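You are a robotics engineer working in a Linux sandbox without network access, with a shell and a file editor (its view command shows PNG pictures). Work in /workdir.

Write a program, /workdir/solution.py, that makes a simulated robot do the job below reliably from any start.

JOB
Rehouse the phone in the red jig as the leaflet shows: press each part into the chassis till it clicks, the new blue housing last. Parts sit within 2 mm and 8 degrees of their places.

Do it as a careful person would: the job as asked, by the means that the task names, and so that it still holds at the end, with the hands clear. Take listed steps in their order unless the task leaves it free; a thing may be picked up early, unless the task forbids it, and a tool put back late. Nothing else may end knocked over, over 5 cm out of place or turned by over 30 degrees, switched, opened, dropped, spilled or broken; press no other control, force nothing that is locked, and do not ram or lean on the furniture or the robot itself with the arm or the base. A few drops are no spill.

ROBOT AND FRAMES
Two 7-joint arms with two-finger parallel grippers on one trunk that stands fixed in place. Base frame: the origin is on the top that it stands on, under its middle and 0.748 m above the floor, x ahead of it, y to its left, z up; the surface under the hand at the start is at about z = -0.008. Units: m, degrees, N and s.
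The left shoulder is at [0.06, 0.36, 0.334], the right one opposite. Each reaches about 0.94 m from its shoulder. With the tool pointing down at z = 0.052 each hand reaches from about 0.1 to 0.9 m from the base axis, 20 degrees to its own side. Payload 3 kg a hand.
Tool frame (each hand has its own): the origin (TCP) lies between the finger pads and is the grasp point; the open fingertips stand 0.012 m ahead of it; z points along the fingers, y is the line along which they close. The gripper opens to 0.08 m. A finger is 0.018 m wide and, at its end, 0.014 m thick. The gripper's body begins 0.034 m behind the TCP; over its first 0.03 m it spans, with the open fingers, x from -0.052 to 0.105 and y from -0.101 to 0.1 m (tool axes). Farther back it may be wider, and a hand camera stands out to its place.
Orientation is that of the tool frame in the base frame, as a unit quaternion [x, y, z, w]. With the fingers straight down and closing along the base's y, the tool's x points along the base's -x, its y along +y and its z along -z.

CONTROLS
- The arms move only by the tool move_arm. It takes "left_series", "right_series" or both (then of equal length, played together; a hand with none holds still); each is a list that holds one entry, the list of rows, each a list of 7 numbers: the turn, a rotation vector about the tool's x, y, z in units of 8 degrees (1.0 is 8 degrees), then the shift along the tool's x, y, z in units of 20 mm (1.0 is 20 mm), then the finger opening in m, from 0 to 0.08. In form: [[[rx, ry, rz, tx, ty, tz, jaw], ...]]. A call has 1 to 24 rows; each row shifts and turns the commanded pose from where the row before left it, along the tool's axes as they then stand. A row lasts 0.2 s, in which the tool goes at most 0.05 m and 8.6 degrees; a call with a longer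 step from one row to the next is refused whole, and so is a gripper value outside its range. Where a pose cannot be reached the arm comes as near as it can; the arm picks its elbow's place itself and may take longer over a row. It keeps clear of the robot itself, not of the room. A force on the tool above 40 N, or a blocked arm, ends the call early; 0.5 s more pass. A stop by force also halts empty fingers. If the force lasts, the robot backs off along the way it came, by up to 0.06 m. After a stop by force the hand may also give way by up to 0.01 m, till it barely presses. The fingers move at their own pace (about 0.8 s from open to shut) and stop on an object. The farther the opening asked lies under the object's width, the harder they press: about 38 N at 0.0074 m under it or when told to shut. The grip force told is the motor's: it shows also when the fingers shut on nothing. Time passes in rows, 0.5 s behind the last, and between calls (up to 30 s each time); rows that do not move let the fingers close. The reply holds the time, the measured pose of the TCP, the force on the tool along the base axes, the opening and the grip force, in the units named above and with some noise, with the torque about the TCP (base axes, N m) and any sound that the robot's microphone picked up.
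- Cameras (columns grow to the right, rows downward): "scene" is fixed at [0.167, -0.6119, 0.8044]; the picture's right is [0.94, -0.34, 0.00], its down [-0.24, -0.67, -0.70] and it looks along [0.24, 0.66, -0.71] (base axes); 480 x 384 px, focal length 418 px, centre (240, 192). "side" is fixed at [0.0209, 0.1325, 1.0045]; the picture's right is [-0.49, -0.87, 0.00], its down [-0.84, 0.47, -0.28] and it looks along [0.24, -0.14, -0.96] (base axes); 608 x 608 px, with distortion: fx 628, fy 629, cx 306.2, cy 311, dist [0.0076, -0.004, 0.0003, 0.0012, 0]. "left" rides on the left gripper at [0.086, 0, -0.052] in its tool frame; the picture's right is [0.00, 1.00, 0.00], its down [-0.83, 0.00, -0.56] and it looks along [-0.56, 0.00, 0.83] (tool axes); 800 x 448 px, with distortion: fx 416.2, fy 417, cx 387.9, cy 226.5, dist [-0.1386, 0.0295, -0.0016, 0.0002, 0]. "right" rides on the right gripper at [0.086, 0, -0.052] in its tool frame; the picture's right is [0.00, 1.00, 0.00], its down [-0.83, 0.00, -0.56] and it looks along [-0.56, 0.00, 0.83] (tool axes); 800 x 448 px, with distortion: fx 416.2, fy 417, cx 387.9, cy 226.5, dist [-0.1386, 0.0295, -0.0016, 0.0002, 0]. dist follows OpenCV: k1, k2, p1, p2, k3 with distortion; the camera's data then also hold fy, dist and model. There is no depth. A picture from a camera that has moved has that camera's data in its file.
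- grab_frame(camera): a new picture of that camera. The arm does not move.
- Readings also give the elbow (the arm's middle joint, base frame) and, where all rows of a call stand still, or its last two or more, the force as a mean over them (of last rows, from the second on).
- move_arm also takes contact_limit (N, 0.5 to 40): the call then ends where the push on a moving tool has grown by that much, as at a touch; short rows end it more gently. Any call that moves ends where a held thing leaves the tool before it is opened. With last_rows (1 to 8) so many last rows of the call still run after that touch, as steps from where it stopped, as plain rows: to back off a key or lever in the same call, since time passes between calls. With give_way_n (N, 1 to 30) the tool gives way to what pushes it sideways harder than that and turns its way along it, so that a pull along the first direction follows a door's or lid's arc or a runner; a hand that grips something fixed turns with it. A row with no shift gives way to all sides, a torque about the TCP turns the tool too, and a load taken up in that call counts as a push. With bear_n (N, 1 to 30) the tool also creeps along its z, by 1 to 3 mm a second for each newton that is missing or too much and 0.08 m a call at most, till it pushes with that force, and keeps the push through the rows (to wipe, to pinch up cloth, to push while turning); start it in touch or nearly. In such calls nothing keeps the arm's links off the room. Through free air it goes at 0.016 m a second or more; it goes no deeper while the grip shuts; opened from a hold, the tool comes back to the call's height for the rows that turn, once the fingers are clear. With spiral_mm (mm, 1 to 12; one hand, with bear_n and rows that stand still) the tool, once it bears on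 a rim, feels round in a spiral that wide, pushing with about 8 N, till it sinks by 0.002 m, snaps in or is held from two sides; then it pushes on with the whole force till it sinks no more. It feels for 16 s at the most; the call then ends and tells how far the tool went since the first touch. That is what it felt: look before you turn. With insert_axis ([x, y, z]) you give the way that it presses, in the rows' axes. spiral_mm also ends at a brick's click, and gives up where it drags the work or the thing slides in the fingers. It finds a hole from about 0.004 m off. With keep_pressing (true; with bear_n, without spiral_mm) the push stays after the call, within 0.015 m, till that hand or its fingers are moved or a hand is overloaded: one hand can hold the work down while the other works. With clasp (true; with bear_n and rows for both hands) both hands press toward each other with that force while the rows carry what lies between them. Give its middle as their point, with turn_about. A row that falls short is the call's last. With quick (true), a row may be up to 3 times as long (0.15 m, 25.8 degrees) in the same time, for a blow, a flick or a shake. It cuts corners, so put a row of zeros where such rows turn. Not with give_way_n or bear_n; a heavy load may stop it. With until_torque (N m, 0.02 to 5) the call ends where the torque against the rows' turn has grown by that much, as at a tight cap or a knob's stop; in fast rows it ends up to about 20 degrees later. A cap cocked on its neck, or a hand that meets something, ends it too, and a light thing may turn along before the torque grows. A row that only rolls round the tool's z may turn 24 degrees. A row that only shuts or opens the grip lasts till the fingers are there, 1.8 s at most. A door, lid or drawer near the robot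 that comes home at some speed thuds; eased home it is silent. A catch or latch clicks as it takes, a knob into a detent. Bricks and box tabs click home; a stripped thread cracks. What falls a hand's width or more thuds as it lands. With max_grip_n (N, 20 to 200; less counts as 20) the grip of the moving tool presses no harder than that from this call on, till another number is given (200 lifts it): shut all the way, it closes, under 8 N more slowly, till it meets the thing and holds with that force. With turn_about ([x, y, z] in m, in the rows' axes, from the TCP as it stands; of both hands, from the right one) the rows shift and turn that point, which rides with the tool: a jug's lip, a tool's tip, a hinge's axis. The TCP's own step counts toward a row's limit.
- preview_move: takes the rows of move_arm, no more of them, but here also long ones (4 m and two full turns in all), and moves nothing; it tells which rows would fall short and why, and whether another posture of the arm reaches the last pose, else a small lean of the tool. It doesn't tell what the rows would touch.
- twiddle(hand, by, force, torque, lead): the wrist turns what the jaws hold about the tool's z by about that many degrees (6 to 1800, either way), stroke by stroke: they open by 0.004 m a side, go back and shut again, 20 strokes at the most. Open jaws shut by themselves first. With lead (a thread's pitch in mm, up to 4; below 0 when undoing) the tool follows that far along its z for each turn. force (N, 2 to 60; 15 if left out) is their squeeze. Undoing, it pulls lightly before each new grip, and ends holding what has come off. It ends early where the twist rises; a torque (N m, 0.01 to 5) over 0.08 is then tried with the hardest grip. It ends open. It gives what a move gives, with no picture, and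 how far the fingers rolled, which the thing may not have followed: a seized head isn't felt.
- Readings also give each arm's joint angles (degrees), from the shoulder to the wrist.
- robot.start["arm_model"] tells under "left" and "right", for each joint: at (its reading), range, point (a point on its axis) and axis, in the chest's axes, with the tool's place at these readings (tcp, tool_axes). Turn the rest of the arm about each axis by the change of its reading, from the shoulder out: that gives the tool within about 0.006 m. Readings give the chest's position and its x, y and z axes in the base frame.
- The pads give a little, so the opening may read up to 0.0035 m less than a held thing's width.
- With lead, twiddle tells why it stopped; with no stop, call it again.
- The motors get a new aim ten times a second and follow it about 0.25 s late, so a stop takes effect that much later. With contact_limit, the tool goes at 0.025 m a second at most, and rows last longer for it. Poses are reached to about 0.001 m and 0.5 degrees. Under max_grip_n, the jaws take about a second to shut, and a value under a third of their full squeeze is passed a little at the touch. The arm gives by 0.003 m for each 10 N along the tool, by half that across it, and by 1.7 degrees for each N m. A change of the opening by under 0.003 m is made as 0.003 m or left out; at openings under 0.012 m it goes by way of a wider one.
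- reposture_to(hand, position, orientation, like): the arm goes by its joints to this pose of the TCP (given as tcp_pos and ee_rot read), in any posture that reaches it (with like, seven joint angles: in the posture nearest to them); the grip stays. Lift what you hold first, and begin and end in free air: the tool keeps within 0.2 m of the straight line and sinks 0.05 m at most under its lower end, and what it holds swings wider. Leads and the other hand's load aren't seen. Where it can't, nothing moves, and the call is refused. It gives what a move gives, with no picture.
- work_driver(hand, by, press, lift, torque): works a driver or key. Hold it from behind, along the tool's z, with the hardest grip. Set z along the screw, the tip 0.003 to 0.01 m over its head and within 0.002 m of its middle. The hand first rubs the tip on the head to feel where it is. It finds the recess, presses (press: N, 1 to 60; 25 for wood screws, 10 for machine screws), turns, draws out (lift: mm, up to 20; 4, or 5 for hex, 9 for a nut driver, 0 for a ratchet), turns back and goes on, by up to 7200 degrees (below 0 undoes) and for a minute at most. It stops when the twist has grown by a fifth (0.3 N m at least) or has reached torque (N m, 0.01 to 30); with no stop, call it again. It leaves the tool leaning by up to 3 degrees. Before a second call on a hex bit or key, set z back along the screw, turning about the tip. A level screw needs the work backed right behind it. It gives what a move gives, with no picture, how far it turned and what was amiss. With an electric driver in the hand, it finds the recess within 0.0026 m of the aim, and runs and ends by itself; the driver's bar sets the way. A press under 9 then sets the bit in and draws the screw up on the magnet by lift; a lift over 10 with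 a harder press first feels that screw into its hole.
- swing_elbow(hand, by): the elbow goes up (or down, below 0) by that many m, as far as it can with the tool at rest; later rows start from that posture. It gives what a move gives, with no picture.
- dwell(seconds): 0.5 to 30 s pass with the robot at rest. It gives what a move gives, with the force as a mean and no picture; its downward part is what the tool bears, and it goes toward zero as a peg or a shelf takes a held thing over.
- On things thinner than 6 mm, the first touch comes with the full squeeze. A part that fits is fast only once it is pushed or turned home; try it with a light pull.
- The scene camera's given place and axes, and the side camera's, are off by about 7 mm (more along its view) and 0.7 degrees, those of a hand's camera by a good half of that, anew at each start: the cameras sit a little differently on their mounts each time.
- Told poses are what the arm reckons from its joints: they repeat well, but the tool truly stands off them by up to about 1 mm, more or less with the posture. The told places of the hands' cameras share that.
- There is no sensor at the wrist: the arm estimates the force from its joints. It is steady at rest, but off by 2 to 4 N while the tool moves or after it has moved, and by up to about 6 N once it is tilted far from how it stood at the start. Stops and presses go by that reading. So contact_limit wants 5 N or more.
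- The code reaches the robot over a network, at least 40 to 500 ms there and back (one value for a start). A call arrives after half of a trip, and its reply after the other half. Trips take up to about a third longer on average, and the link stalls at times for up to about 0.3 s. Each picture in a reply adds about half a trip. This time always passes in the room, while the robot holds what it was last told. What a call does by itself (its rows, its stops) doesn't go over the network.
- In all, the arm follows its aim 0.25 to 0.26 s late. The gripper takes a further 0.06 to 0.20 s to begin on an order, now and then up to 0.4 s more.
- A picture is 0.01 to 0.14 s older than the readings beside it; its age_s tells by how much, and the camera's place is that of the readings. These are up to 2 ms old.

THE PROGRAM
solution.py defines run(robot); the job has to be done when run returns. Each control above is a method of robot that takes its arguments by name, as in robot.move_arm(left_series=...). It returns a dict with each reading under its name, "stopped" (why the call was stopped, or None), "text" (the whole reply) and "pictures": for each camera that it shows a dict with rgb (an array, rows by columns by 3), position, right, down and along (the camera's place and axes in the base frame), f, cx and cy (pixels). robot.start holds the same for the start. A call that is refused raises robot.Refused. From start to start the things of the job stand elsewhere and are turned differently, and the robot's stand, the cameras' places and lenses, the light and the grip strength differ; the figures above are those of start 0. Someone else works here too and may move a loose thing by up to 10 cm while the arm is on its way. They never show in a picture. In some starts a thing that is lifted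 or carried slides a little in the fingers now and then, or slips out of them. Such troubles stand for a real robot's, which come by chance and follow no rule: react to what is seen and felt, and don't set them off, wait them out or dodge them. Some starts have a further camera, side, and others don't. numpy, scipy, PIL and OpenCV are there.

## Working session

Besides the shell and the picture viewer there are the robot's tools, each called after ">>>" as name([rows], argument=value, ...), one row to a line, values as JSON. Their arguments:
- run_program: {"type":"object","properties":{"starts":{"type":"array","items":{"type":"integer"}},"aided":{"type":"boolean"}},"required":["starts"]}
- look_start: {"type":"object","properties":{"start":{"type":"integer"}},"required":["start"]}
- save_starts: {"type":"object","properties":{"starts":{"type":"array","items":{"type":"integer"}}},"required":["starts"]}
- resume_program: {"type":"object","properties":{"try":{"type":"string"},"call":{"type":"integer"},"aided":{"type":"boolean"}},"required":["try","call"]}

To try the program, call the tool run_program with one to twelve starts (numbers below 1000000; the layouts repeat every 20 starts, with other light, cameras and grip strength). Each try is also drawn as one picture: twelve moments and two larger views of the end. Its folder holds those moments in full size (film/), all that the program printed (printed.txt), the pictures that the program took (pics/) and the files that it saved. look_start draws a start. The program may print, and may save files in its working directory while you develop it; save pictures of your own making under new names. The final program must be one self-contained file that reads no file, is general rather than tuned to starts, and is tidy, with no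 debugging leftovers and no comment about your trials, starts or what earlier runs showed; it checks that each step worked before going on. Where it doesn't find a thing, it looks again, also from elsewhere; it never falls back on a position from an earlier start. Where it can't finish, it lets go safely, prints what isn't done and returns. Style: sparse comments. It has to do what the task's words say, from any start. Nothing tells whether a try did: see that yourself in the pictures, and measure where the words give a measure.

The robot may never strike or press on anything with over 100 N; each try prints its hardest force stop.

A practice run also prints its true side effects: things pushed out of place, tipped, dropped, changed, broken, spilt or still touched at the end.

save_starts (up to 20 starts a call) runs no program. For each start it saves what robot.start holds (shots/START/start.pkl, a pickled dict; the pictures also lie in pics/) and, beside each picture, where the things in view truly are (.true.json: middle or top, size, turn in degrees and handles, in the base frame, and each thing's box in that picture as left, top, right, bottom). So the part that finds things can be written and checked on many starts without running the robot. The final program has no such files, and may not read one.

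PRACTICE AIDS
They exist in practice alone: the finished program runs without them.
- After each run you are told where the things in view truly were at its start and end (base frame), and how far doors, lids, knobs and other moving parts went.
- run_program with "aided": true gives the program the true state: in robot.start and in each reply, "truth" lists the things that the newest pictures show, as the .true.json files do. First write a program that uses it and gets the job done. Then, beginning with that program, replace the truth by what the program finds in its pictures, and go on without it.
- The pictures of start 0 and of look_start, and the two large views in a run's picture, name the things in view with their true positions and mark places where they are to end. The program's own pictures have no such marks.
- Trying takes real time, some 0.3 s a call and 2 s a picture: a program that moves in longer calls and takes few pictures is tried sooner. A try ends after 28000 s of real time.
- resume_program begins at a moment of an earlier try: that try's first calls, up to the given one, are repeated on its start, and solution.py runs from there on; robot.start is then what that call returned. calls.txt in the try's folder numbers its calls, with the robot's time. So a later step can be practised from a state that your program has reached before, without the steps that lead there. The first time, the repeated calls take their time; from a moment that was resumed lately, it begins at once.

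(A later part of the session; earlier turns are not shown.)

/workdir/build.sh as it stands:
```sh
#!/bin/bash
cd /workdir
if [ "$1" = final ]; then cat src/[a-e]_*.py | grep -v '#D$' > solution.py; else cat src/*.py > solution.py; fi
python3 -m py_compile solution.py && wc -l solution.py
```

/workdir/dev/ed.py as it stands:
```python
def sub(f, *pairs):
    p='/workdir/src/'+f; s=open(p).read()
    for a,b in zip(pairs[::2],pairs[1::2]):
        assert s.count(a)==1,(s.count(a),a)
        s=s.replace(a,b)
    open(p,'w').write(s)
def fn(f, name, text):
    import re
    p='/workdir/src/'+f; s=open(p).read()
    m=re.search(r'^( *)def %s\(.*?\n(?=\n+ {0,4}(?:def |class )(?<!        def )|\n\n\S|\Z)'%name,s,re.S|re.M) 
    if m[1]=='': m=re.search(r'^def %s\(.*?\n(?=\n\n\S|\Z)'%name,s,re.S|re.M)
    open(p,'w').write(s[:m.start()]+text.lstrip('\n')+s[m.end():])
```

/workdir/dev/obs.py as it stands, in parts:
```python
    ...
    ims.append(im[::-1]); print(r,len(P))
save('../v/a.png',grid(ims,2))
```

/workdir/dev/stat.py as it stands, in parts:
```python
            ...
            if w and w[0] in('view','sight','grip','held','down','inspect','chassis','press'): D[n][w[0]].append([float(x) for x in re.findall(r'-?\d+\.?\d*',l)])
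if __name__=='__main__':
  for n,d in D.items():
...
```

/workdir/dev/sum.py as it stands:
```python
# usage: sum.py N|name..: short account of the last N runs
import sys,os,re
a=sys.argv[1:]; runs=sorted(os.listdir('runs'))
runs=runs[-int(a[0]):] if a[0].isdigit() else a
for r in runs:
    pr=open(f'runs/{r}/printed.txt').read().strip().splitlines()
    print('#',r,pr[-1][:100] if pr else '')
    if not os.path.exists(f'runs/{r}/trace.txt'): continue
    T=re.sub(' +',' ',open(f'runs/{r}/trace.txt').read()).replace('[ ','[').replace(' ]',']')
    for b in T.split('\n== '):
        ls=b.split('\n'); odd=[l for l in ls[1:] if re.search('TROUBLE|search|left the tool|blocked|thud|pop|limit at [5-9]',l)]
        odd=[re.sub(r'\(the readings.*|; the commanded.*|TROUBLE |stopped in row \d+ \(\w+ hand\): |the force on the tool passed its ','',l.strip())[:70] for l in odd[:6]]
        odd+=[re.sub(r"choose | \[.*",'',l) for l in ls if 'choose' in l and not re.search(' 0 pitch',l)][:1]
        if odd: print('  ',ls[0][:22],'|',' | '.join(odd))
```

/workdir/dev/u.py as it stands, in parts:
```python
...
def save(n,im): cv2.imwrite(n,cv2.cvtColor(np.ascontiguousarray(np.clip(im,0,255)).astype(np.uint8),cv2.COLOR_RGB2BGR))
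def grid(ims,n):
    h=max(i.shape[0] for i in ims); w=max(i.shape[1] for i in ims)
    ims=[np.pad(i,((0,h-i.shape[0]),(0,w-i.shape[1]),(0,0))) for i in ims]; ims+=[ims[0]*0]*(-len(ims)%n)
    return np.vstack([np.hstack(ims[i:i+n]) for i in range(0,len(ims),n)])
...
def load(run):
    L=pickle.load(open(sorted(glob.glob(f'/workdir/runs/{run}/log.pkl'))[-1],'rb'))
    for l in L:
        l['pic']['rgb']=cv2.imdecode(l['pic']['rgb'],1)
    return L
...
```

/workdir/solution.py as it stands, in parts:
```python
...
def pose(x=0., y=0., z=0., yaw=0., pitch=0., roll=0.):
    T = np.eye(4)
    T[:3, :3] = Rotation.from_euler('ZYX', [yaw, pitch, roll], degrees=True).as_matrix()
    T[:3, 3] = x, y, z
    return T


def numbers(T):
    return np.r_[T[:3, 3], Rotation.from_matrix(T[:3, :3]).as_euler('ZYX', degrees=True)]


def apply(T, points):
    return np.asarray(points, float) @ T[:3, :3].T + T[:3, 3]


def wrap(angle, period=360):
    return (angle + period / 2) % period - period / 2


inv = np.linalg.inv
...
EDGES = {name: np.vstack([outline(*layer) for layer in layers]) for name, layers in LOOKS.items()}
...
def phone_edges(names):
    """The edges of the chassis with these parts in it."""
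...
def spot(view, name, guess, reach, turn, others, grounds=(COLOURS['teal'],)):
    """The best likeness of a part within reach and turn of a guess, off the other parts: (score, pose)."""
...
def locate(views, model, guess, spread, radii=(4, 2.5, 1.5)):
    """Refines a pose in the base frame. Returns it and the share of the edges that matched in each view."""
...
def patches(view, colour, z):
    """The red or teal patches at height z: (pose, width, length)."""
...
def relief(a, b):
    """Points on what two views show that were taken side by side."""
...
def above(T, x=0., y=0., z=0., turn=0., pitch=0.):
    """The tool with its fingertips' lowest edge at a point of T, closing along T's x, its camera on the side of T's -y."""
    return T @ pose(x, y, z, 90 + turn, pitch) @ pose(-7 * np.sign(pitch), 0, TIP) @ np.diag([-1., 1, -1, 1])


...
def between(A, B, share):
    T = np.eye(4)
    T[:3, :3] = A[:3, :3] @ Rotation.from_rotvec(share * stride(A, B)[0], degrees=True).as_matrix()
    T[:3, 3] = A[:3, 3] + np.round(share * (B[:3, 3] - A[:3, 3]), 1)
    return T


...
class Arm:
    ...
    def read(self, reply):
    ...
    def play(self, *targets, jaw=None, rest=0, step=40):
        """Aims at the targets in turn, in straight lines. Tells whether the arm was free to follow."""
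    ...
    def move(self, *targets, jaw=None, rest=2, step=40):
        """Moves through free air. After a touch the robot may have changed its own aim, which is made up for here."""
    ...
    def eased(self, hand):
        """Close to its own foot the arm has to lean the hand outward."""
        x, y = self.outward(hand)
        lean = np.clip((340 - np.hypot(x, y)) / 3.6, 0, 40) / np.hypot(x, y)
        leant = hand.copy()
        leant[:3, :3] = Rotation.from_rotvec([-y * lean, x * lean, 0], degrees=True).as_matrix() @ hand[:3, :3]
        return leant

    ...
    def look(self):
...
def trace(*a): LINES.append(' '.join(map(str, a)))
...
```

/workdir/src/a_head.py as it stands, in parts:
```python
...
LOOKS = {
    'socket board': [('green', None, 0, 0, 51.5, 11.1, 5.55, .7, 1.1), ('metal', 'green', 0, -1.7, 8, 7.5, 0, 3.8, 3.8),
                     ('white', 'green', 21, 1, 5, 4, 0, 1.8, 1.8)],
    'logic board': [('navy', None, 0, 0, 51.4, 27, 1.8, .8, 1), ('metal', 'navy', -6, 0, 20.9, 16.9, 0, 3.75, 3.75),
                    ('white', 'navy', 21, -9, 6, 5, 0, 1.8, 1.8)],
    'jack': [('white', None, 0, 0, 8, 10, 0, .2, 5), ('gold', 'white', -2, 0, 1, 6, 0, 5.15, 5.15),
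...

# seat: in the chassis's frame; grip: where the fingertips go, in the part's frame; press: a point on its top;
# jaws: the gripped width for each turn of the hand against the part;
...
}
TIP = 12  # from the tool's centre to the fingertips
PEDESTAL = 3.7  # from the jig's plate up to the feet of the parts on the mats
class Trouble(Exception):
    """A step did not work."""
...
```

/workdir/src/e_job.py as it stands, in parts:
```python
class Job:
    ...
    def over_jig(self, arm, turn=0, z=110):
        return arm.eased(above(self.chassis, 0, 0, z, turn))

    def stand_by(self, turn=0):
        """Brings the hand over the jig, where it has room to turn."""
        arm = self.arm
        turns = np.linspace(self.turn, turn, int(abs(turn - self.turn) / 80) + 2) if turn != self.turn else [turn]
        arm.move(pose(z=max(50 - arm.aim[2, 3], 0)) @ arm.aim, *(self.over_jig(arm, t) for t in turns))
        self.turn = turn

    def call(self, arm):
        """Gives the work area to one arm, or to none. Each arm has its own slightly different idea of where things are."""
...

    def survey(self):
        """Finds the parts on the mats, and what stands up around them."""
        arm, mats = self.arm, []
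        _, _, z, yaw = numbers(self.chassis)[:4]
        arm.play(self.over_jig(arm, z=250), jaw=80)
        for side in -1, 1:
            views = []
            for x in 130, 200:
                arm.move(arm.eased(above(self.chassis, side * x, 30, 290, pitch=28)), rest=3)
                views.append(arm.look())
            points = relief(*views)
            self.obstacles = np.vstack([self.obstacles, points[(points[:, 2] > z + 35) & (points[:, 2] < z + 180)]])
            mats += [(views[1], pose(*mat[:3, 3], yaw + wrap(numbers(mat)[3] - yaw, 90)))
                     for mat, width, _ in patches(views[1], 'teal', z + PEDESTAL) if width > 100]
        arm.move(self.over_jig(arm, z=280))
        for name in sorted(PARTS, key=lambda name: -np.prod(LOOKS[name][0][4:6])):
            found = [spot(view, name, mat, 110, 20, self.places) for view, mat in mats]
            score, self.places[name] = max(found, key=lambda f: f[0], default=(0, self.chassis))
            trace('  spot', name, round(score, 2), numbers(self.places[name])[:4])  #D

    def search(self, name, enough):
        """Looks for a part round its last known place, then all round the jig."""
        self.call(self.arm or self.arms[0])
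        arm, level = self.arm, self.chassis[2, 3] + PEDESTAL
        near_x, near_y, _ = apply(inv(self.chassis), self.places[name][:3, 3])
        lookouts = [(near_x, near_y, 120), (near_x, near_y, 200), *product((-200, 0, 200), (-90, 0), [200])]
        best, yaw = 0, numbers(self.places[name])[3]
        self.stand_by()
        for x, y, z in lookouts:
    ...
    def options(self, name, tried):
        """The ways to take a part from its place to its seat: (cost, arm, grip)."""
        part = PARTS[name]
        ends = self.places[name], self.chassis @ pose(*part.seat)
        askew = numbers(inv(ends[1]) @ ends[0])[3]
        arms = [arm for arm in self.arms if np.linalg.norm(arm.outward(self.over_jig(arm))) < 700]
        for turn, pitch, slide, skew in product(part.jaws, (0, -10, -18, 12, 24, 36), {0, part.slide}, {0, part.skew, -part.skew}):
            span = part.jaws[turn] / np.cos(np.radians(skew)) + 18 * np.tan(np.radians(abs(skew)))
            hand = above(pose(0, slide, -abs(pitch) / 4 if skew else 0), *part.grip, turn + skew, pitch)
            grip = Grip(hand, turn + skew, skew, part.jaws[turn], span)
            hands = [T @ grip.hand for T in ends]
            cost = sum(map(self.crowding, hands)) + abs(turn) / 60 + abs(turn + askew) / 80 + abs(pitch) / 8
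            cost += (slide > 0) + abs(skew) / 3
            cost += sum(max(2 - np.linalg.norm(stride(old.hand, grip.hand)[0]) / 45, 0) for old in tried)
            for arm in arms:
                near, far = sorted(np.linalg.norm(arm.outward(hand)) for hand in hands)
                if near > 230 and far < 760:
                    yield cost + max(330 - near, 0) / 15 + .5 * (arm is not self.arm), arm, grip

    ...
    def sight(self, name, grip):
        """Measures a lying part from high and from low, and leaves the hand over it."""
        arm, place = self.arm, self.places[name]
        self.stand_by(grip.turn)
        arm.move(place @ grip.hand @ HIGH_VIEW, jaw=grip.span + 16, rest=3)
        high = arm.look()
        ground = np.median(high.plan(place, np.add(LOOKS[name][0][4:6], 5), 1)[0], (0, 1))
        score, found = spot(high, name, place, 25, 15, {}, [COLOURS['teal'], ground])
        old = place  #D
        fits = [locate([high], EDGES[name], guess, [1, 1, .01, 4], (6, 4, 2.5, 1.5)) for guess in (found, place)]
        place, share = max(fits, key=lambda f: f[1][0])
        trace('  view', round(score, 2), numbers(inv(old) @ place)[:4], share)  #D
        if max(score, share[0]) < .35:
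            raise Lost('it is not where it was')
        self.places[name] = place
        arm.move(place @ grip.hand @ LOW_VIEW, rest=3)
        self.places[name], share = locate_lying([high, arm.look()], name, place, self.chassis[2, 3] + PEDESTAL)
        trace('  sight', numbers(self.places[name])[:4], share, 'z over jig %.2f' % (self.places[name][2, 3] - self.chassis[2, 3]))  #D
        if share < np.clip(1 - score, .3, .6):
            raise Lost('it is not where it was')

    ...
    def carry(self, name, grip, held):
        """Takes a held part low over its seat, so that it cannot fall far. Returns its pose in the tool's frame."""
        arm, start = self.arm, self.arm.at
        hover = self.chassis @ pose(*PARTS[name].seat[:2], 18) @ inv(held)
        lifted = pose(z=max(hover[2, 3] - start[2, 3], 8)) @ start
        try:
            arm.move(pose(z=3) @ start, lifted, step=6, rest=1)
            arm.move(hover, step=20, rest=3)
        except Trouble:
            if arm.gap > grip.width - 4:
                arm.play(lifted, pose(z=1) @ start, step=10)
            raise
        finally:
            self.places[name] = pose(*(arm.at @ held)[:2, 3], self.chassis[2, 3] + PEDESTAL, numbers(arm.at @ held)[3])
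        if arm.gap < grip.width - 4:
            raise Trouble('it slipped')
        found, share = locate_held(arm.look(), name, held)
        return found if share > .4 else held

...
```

```bash
cd /workdir/dev && python3 - <<'E'
from ed import *
p='/workdir/src/a_head.py'; s=open(p).read()
a=s.index("# seat: in the"); b=s.index("TIP = 12")
s=s[:a]+'''# seat: in the chassis's frame; grip: where the fingers take it, in its own frame; press: a point on its top;
# jaws: the fingertips' height and the gripped width for each turn of the hand against the part;
# slide, skew: how far up a long part, and how far askew, it may be gripped where room is short.
Part = namedtuple('Part', 'seat grip press jaws slide skew', defaults=[0, 0])
Grip = namedtuple('Grip', 'hand turn skew width span')


def boxy(height, width, length=None):
    return {turn: (height, size) for turn, size in zip((-180, -90, 0, 90, 180), (width, length) * 3) if size}


def circular(height, width):
    return dict.fromkeys(range(-180, 181, 15), (height, width))


PARTS = {  # in the leaflet's order
    'socket board': Part((0, -52.7, 2.95), (0, -1.7), (0, -1.7, 3.9), boxy(1.8, 8.8, 7.5)),
    'logic board': Part((0, 30.57, 2.95), (-6, 0), (-2, 0, 4.1), boxy(2.3, 21, 17)),
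    'earpiece': Part((0, 51.12, 2.95), (0, 0), (0, 0, 4.6), boxy(1.6, 14, 10)),
    'jack': Part((17, 51.12, 2.95), (0, 0), (1, 0, 5.1), boxy(2.5, 8, 10)),
    'camera': Part((-17, 51.12, 2.95), (0, 0), (0, 0, 6.8), circular(5.3, 8.4) | boxy(2.8, 10, 10)),
    'motor': Part((-20.75, -40.07, 2.95), (0, 0), (0, 0, 4.1), circular(1.6, 9.8)),
    'loudspeaker': Part((.3, -40.07, 2.95), (0, 0), (0, 0, 4.9), boxy(2.2, 28, 10)),
    'link strip': Part((21, -15.1, 3.3), (0, 0), (0, 0, 3.8), boxy(1.5, 9), 22),
    'battery': Part((-5.7, -9, 2.95), (0, 0), (0, 0, 5.7), boxy(3, 40, 48)),
    'shield': Part((0, 30.57, 4), (0, 0), (0, 0, 5), boxy(2.2, 51.4, 27)),
    'housing': Part((0, 0, 2.95), (0, 0), (0, 0, 8.4), boxy(3, 58), 45, 22),
}
'''+s[b:]
open(p,'w').write(s)
sub('e_job.py',"""            span = part.jaws[turn] / np.cos(np.radians(skew)) + 18 * np.tan(np.radians(abs(skew)))
            hand = above(pose(0, slide, -abs(pitch) / 4 if skew else 0), *part.grip, turn + skew, pitch)
            grip = Grip(hand, turn + skew, skew, part.jaws[turn], span)
""","""            height, width = part.jaws[turn]
            hand = above(pose(y=slide), *part.grip, height - (abs(pitch) / 4 if skew else 0), turn + skew, pitch)
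            grip = Grip(hand, turn + skew, skew, width, width + abs(skew) * .55)
""","cost += (slide > 0) + abs(skew) / 3","cost += (slide > 0) + (turn % 90 > 0) + abs(skew) / 3",
"pose(*PARTS[name].seat[:2], 18)","pose(*PARTS[name].seat[:2], 15)",
"""        self.stand_by(grip.turn)
""","""        self.follow(name)
        self.stand_by(grip.turn)
""")
fn('e_job.py','survey','''
    def survey(self):
        """Finds the parts on the mats, and what stands up around them."""
        arm, mats = self.arm, []
        _, _, z, yaw = numbers(self.chassis)[:4]
        arm.play(self.over_jig(arm, z=250), jaw=80)
        for side in -1, 1:
            views = []
            for x in 130, 200:
                arm.move(arm.eased(above(self.chassis, side * x, 30, 290, pitch=28)), rest=3)
                views.append(arm.look())
            points = relief(*views)
            for mat, width, length in patches(views[1], 'teal', z + PEDESTAL):
                if width > 100:
                    points = points[np.any(abs(apply(inv(mat), points)[:, :2]) > (width / 2, length / 2), 1)]
                    mats += [(view, pose(*mat[:3, 3], yaw + wrap(numbers(mat)[3] - yaw, 90))) for view in views]
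            self.obstacles = np.vstack([self.obstacles, points[(points[:, 2] > z + 35) & (points[:, 2] < z + 180)]])
        arm.move(self.over_jig(arm, z=280))

        def best(name):
            found = [spot(view, name, mat, 110, 10, self.places) for view, mat in mats]
            return max(found, key=lambda f: f[0], default=(0, self.chassis))

        large = [name for name in PARTS if LOOKS[name][0][5] > 20]
        for name in large + sorted(PARTS.keys() - large, key=lambda name: -best(name)[0]):
            score, self.places[name] = best(name)
            trace('  spot', name, round(score, 2), numbers(self.places[name])[:4])  #D
''')
fn('e_job.py','inspect','''
    def follow(self, name):
        """Looks at a part's seat and follows the chassis, which has some play in the jig."""
        arm = self.arm
        if self.turn:
            self.stand_by()
        arm.move(arm.eased(above(self.chassis, 0, 5 + max(PARTS[name].seat[1], 0) * .8, 60)), jaw=40, rest=3)
        view = arm.look()
        found, share = locate([view], phone_edges(self.done), self.chassis, [.5, .5, .02, .3], (5, 3, 2, 1.5))
        trace('  chassis', numbers(inv(self.chassis) @ found)[:4], share)  #D
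        if share[0] > .5:
            self.chassis = found
        return view

    def inspect(self, name, proud=1.1):
        """Checks that a part lies in its pocket."""
        view = self.follow(name)
        seat = self.chassis @ pose(*PARTS[name].seat) @ pose(z=proud)
        found, share = locate([view], EDGES[name], seat, [1, 1, 1e-4, 3], (6, 4, 2.5, 1.5))
        x, y, _, yaw = numbers(inv(seat) @ found)[:4]
        trace('  inspect', numbers(inv(seat) @ found)[:4], share)  #D
        if share[0] < .4 or np.hypot(x, y) > 1.6 or abs(yaw) > 7:
            raise Trouble('it does not lie in its pocket')
''')
E
cd ..; ./build.sh; cat > dev/drop.py <<'E'

_carry, _dropped = Job.carry, set()
def carry(self, name, grip, held):
    if name in _dropped: return _carry(self, name, grip, held)
    _dropped.add(name); arm, start = self.arm, self.arm.at
    hover = self.chassis @ pose(*PARTS[name].seat[:2], 15) @ inv(held)
    lifted = pose(z=max(hover[2, 3] - start[2, 3], 8)) @ start
    arm.move(pose(z=3) @ start, lifted, step=6, rest=1)
    arm.move(between(lifted, hover, np.random.default_rng(int(arm.reply['clock'] * 10)).uniform(.1, 1)), step=20, rest=0)
    arm.grip(arm.gap + 8)
    self.places[name] = pose(*(arm.at @ held)[:2, 3], self.chassis[2, 3] + PEDESTAL, numbers(arm.at @ held)[3])
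    raise Trouble('test drop')
Job.carry = carry
_install = Job.install
def install(self, name):
    try: _install(self, name)
    except Trouble as t: trace('TROUBLE GAVE UP', t); self.call(self.arm or self.arms[0])
Job.install = install
E
cat dev/drop.py >> solution.py
```

```text
941 solution.py
```

>>> run_program(starts=[41,45,48], aided=true)

```text
start 41: the program ran to its end; ended at 1855 s after 1348 calls; force stops 10, the hardest at 45 N; side effects: none; picture: runs/033_start41/film.png
truly, at the start (base frame, m): blue logic board middle [0.287, -0.114, 0.005], turned -66.0 degrees; green socket board middle [0.304, 0.208, 0.006], turned -99.0 degrees; square camera middle [0.417, 0.211, 0.007], turned -101.0 degrees; gold earpiece middle [0.407, 0.162, 0.006], turned -103.0 degrees; white headphone jack middle [0.397, 0.113, 0.006], turned -98.0 degrees; round vibration motor middle [0.363, 0.222, 0.005], turned -100.0 degrees; long loudspeaker middle [0.353, 0.173, 0.006], turned -102.0 degrees; orange link strip middle [0.315, 0.125, 0.005], turned -104.0 degrees; black board shield middle [0.233, -0.14, 0.006], turned -61.0 degrees; small phone battery middle [0.172, -0.171, 0.006], turned -63.0 degrees; new blue housing middle [0.268, -0.228, 0.008], turned -65.0 degrees; blue charging board middle [0.349, 0.328, 0.033], turned -85.0 degrees; phone leaflet middle [0.592, 0.02, 0.123], turned -86.0 degrees; small parts mat middle [0.353, 0.173, -0.003], turned -101.0 degrees; silver torch lens middle [0.291, 0.324, 0.008], turned -85.0 degrees; white sleeve middle [0.369, 0.466, 0.02], turned -85.0 degrees
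truly, at the end (base frame, m): blue logic board middle [0.325, 0.016, 0.005], turned -85.0 degrees; green socket board middle [0.272, 0.141, -0.001], turned 104.0 degrees; square camera middle [0.36, 0.085, -0.006], turned -139.0 degrees; gold earpiece middle [0.346, 0.017, 0.005], turned -84.0 degrees; white headphone jack middle [0.403, 0.077, -0.007], turned -103.0 degrees; round vibration motor middle [0.253, 0.03, 0.005], turned -85.0 degrees; long loudspeaker middle [0.272, 0.074, -0.007], turned 146.0 degrees; orange link strip middle [0.328, 0.092, 0.0], turned -103.0 degrees; black board shield middle [0.325, 0.016, 0.006], turned -85.0 degrees; small phone battery middle [0.286, 0.018, 0.006], turned -85.0 degrees; new blue housing middle [0.27, -0.2, 0.008], turned -63.0 degrees; white sleeve middle [0.369, 0.466, 0.02], turned -85.0 degrees; blue charging board middle [0.349, 0.328, 0.033], turned -85.0 degrees; power bank leaflet middle [0.521, 0.651, 0.123], turned -85.0 degrees; black top panel middle [0.279, 0.458, -0.005], turned -85.0 degrees; silver torch lens middle [0.291, 0.324, 0.008], turned -85.0 degrees
Stopped (it does not lie in its pocket). Not in place: socket board, jack, camera, loudspeaker, link strip, housing

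start 45: the program ran to its end; ended at 2497 s after 2342 calls; force stops 8, the hardest at 70 N; side effects: none; picture: runs/033_start45/film.png
truly, at the start (base frame, m): blue logic board middle [0.357, -0.108, 0.01], turned -97.0 degrees; green socket board middle [0.188, 0.199, 0.01], turned -96.0 degrees; square camera middle [0.3, 0.208, 0.011], turned -98.0 degrees; gold earpiece middle [0.293, 0.158, 0.01], turned -100.0 degrees; white headphone jack middle [0.286, 0.109, 0.01], turned -95.0 degrees; round vibration motor middle [0.246, 0.216, 0.01], turned -97.0 degrees; long loudspeaker middle [0.239, 0.166, 0.01], turned -99.0 degrees; orange link strip middle [0.203, 0.117, 0.01], turned -101.0 degrees; black board shield middle [0.297, -0.103, 0.01], turned -92.0 degrees; small phone battery middle [0.228, -0.099, 0.01], turned -94.0 degrees; new blue housing middle [0.282, -0.197, 0.012], turned -96.0 degrees; phone leaflet middle [0.529, -0.004, 0.127], turned -93.0 degrees; blue charging board middle [0.378, 0.32, 0.037], turned -94.0 degrees; large parts mat middle [0.285, -0.151, 0.005], turned -94.0 degrees; stripped phone chassis middle [0.271, 0.019, 0.007], turned -94.0 degrees; white sleeve middle [0.421, 0.452, 0.025], turned -94.0 degrees
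truly, at the end (base frame, m): blue logic board middle [0.302, 0.016, 0.009], turned -94.0 degrees; green socket board middle [0.202, 0.086, 0.0], turned -135.0 degrees; square camera middle [0.324, 0.031, 0.011], turned -93.0 degrees; gold earpiece middle [0.333, 0.088, -0.003], turned -101.0 degrees; white headphone jack middle [0.312, 0.079, -0.003], turned -100.0 degrees; round vibration motor middle [0.253, 0.184, 0.006], turned 59.0 degrees; long loudspeaker middle [0.232, 0.021, 0.01], turned -94.0 degrees; orange link strip middle [0.24, 0.078, -0.003], turned -87.0 degrees; black board shield middle [0.298, -0.072, 0.006], turned -95.0 degrees; small phone battery middle [0.248, -0.037, 0.004], turned -93.0 degrees; new blue housing middle [0.266, 0.017, 0.014], turned -96.0 degrees; white sleeve middle [0.421, 0.452, 0.025], turned -94.0 degrees; blue charging board middle [0.378, 0.32, 0.037], turned -94.0 degrees; black top panel middle [0.331, 0.459, -0.001], turned -94.0 degrees; blue port bung middle [0.282, 0.352, 0.012], turned -94.0 degrees; silver torch lens middle [0.32, 0.326, 0.012], turned -94.0 degrees
Stopped (it does not lie in its pocket). Not in place: socket board, earpiece, jack, motor, link strip, battery, shield, housing

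start 48: the program ran to its end; ended at 1908 s after 1394 calls; force stops 4, the hardest at 54 N; side effects: none; picture: runs/033_start48/film.png
truly, at the start (base frame, m): blue logic board middle [0.307, -0.077, 0.008], turned -100.0 degrees; green socket board middle [0.252, 0.233, 0.008], turned -99.0 degrees; square camera middle [0.365, 0.237, 0.009], turned -101.0 degrees; gold earpiece middle [0.355, 0.187, 0.008], turned -103.0 degrees; white headphone jack middle [0.345, 0.138, 0.008], turned -98.0 degrees; round vibration motor middle [0.311, 0.247, 0.008], turned -100.0 degrees; long loudspeaker middle [0.301, 0.198, 0.008], turned -102.0 degrees; orange link strip middle [0.263, 0.15, 0.008], turned -104.0 degrees; black board shield middle [0.247, -0.069, 0.008], turned -95.0 degrees; small phone battery middle [0.179, -0.061, 0.009], turned -97.0 degrees; new blue housing middle [0.227, -0.162, 0.01], turned -99.0 degrees; phone leaflet middle [0.519, -0.059, 0.125], turned -89.0 degrees; blue charging board middle [0.398, 0.349, 0.035], turned -91.0 degrees; stripped phone chassis middle [0.312, 0.042, 0.005], turned -91.0 degrees; large parts mat middle [0.233, -0.116, 0.003], turned -97.0 degrees; silver torch lens middle [0.34, 0.352, 0.01], turned -91.0 degrees
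truly, at the end (base frame, m): blue logic board middle [0.343, 0.042, 0.007], turned -91.0 degrees; green socket board middle [0.243, 0.098, -0.005], turned -165.0 degrees; square camera middle [0.363, 0.059, 0.009], turned -91.0 degrees; gold earpiece middle [0.363, 0.042, 0.008], turned -91.0 degrees; white headphone jack middle [0.363, 0.025, 0.008], turned -91.0 degrees; round vibration motor middle [0.272, 0.063, 0.007], turned -88.0 degrees; long loudspeaker middle [0.291, 0.094, -0.002], turned -1.0 degrees; orange link strip middle [0.283, 0.111, -0.005], turned -102.0 degrees; black board shield middle [0.305, -0.014, 0.004], turned -90.0 degrees; small phone battery middle [0.303, 0.048, 0.008], turned -91.0 degrees; new blue housing middle [0.312, 0.042, 0.01], turned -91.0 degrees; white sleeve middle [0.432, 0.484, 0.023], turned -91.0 degrees; blue charging board middle [0.398, 0.349, 0.035], turned -91.0 degrees; black top panel middle [0.342, 0.485, -0.003], turned -91.0 degrees; blue port bung middle [0.301, 0.375, 0.01], turned -91.0 degrees; silver torch lens middle [0.34, 0.352, 0.01], turned -91.0 degrees
The phone is rehoused.
```

```bash
cd /workdir; python3 dev/sum.py 3 | sed 's/| test drop [0-9.]*//' | grep '|\|#' | cut -c1-330; grep -h 'GAVE UP' runs/033*/trace.txt
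```

```text
# 033_start41 Stopped (it does not lie in its pocket). Not in place: socket board, jack, camera, loudspeaker, link
   socket board 30.6  | it is not where it was 91.7 | search (-132, 0, 120) 0.56 [283.39 144.34 3.5 -89.01] | search (-132, 0, 200) 0.63 [283.39 144.23 3.5 -89.01] | it is not where it was 116.7 | search (-132, 0, 120) 0.57 [283.22 144.41 3.53 -89.03]
   logic board 389.2 | >> 409.0 ['the held thing left the tool | the right arm was stopped 409.0
   earpiece 447.5  | >> 487.0 ['the held thing left the tool | the right arm was stopped 487.0 | the right arm was stopped 507.1 | the right arm was stopped 530.0 |  right 90 pitch 0 y 0 2.6 crowd 0.0 0.0 after 0
   jack 569.4  | the fingers missed it 606.1 | the fingers missed it 627.5 | the fingers missed it 649.9 | the fingers missed it 670.0 | the fingers missed it 691.4 |  right 90 pitch 0 y 0 2.2 crowd 0.0 0.0 after 0
   camera 716.3  | the right arm was stopped 754.2 | >> 775.2 ['the held thing left the tool | the right arm was stopped 775.2 | the fingers missed it 800.4 | the fingers missed it 827.8 |  right -90 pitch 0 y 0 2.2 crowd 0.0 0.0 after 0
   motor 889.5  | the fingers missed it 933.2 |  left -15 pitch 0 y 0 1.6 crowd 0.0 0.0 after 0
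   loudspeaker 979.5  | it is not where it was 1009.5 | search (-41, -6, 120) 0.76 [269.74 72.07 3.79 -37.44] | the fingers missed it 1037.4 | the fingers missed it 1059.1 | the fingers missed it 1098.3 |  left -90 pitch 0 y 0 2.0 crowd 0.0 0.0 after 0
   link strip 1140.8 | it is not where it was 1148.7 | search (-108, 30, 120) 0.37 [327.01 95. 3.63 -47.98] | search (-108, 30, 200) 0.39 [326.95 93.76 3.63 -47.98] | search (-200, -90, 200) 0.44 [323.74 95.5 3.63 -47.98] | search (-200, 0, 200) 0.41 [326.7 96.81 3.63 -47.98] | search (0, -90, 200) 0.36 [359.51 3.65 3.63 -151.87
   housing 1678.5  | the fingers missed it 1716.3 | the fingers missed it 1734.7 | it is not where it was 1752.3 | search (208, -45, 120) 0.68 [268.71 -198.83 3.74 -65.55] | the left arm was stopped 1783.8 |  left -180 pitch 0 y 0 5.0 crowd 0.0 0.0 after 0
# 033_start45 Stopped (it does not lie in its pocket). Not in place: socket board, earpiece, jack, motor, link str
   socket board 32.1  | it is not where it was 95.0 | search (-88, -38, 120) 0.56 [288.2 111.7 7.84 -22.74] | search (-88, -38, 200) 0.57 [287.88 112.12 7.84 -22.74] | search (-200, -90, 200) 0.59 [288.22 111.93 7.84 -16.2] | search (-200, 0, 200) 0.56 [287.29 111.88 7.84 -16.2] |  right -90 pitch 0 y -2 1.7 crowd 0.0 0.0 after 
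   earpiece 576.6  | the fingers missed it 615.1 | the fingers missed it 636.1 | the fingers missed it 660.5 | the fingers missed it 681.9 | the fingers missed it 703.2 |  right -90 pitch 0 y 0 2.4 crowd 0.0 0.0 after 0
   jack 731.6  | >> 778.5 ['limit at 56 N  | the fingers missed it 779.4 | the fingers missed it 806.8 | it is not where it was 824.0 | search (-62, 36, 120) 0.79 [308.48 79.78 7.93 -99.48] |  right 90 pitch 0 y 0 2.5 crowd 0.0 0.0 after 0
   camera 887.2  | it is not where it was 924.0 | search (-158, 28, 120) 0.81 [284.8 186.2 7.92 -95.31]
   motor 976.9  | it is not where it was 1016.8 | search (-148, -30, 120) 0.29 [252.11 168.95 7.9 -97.93] | search (-148, -30, 200) 0.31 [245.49 111.7 7.9 -97.93] | search (-200, -90, 200) 0.35 [202.83 68.37 7.9 -97.93] | search (-200, 0, 200) 0.31 [246.11 111.47 7.9 -97.93]
   link strip 1446.1  | >> 1480.3 ['limit at 70 N  | the right arm was stopped 1480.3 | the fingers missed it 1499.9 | the right arm was stopped 1519.2 | >> 1542.7 ['limit at 55 N  |  right 180 pitch 0 y 0 5.3 crowd 0.0 0.0 after 1
   battery 1590.5  | it is not where it was 1640.7 | search (56, -24, 120) 0.75 [247.01 -35.79 7.85 -94.44] | it is not where it was 1660.3 | search (58, -22, 120) 0.75 [246.82 -35.5 7.93 -94.78] | it is not where it was 1679.9
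   shield 1901.8  | it is not where it was 1938.5 | search (95, 31, 120) 0.76 [295.39 -78.78 7.94 -83.63] | it is not where it was 1958.0 | search (93, 37, 120) 0.76 [295.89 -78.44 7.93 -83.59] | it is not where it was 1977.2
   housing 2203.7  | it is not where it was 2244.0 | search (38, 4, 120) 0.69 [273.91 -19.59 8.01 -93.6] | it did not click 2330.7 | it is not where it was 2342.5 | search (2, -1, 120) 0.82 [267.19 17.4 8.03 -96.22]
# 033_start48 The phone is rehoused.
   socket board 30.7  | it is not where it was 90.9 | search (-50, -54, 120) 0.52 [346.95 142.03 6.24 -0.33] | search (-50, -54, 200) 0.55 [345.94 142.31 6.24 -13.4] | search (-200, -90, 200) 0.54 [345.89 142.12 6.24 -6.87] | search (-200, 0, 200) 0.5 [346.8 142.02 6.24 -19.94] |  right -90 pitch 0 y -2 1.7 crowd 0.0 0.0 after 0
   jack 621.8  | >> 657.1 ['limit at 54 N  | the fingers missed it 657.9 |  right 90 pitch 0 y 0 2.6 crowd 0.0 0.0 after 0
   motor 769.4  | the right arm was stopped 803.0 |  right 90 pitch 0 y 0 2.6 crowd 0.0 0.0 after 0
   loudspeaker 853.0  | it is not where it was 887.0 | search (-36, -28, 120) 0.55 [284.06 79.24 6.04 -52.06] | search (-36, -28, 200) 0.54 [283.75 79.83 6.04 -62.68] | search (-200, -90, 200) 0.71 [325.94 448.29 6.04 -83.93] | it is not where it was 933.5 |  left -90 pitch -18 y 0 5.0 crowd 0.0 0.0 after 0
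   link strip 1185.4  | the fingers missed it 1237.3 | the right arm was stopped 1250.2 | the right arm was stopped 1270.9 | the right arm was stopped 1293.1 | the right arm was stopped 1314.2 |  right 180 pitch 0 y 0 5.1 crowd 0.0 0.0 after 0
   shield 1402.4  | it is not where it was 1437.3 | search (55, -11, 120) 0.69 [302.94 -11.34 6.06 -95.32] | it is not where it was 1457.1 | search (54, -6, 120) 0.68 [303.17 -11.3 6.08 -94.9] | search (54, -6, 200) 0.66 [303.09 -11.3 6.08 -94.9]
   housing 1754.4  | it did not click 1858.6
TROUBLE GAVE UP socket board: it is not where it was
TROUBLE GAVE UP jack: the fingers missed it
TROUBLE GAVE UP camera: the fingers missed it
TROUBLE GAVE UP loudspeaker: the right arm was stopped
TROUBLE GAVE UP link strip: it is not where it was
TROUBLE GAVE UP housing: the left arm was stopped
TROUBLE GAVE UP socket board: it is not where it was
TROUBLE GAVE UP earpiece: the fingers missed it
TROUBLE GAVE UP jack: it is not where it was
TROUBLE GAVE UP motor: it is out of reach
TROUBLE GAVE UP link strip: the right arm was stopped
TROUBLE GAVE UP battery: it is not where it was
TROUBLE GAVE UP shield: it is not where it was
TROUBLE GAVE UP housing: it is not where it was
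TROUBLE GAVE UP socket board: it is not where it was
TROUBLE GAVE UP loudspeaker: it is out of reach
TROUBLE GAVE UP link strip: the right arm was stopped
TROUBLE GAVE UP shield: it is not where it was
```

```bash
cd /workdir/dev && cat > drops.py <<'E'
from u import *
def cases(pat):
    for f in sorted(glob.glob(f'/workdir/runs/{pat}')):
        r=f.split('/')[-1]; L=load(r); seen=set()
        for i,l in enumerate(L):
            if l['tag']=='install' and l['name'] not in seen:
                seen.add(l['name']); S=[m for m in L[i+1:i+4] if m['tag']=='sight']
                yield r,l['name'],l,S
if __name__=='__main__':
    ims=[]
    for r,n,l,S in cases(sys.argv[1]):
        v=view(S[0] if S else l); im=np.ascontiguousarray(v.image[::-1,::-1][150:350,292:532]).astype(np.uint8)
        cv2.putText(im,r[-2:]+n[:6],(2,14),0,.5,(255,255,0),1); ims.append(im)
    save('../v/a.png',grid(ims,7))
E
python3 drops.py '033*'
```

```text
(no output)
```

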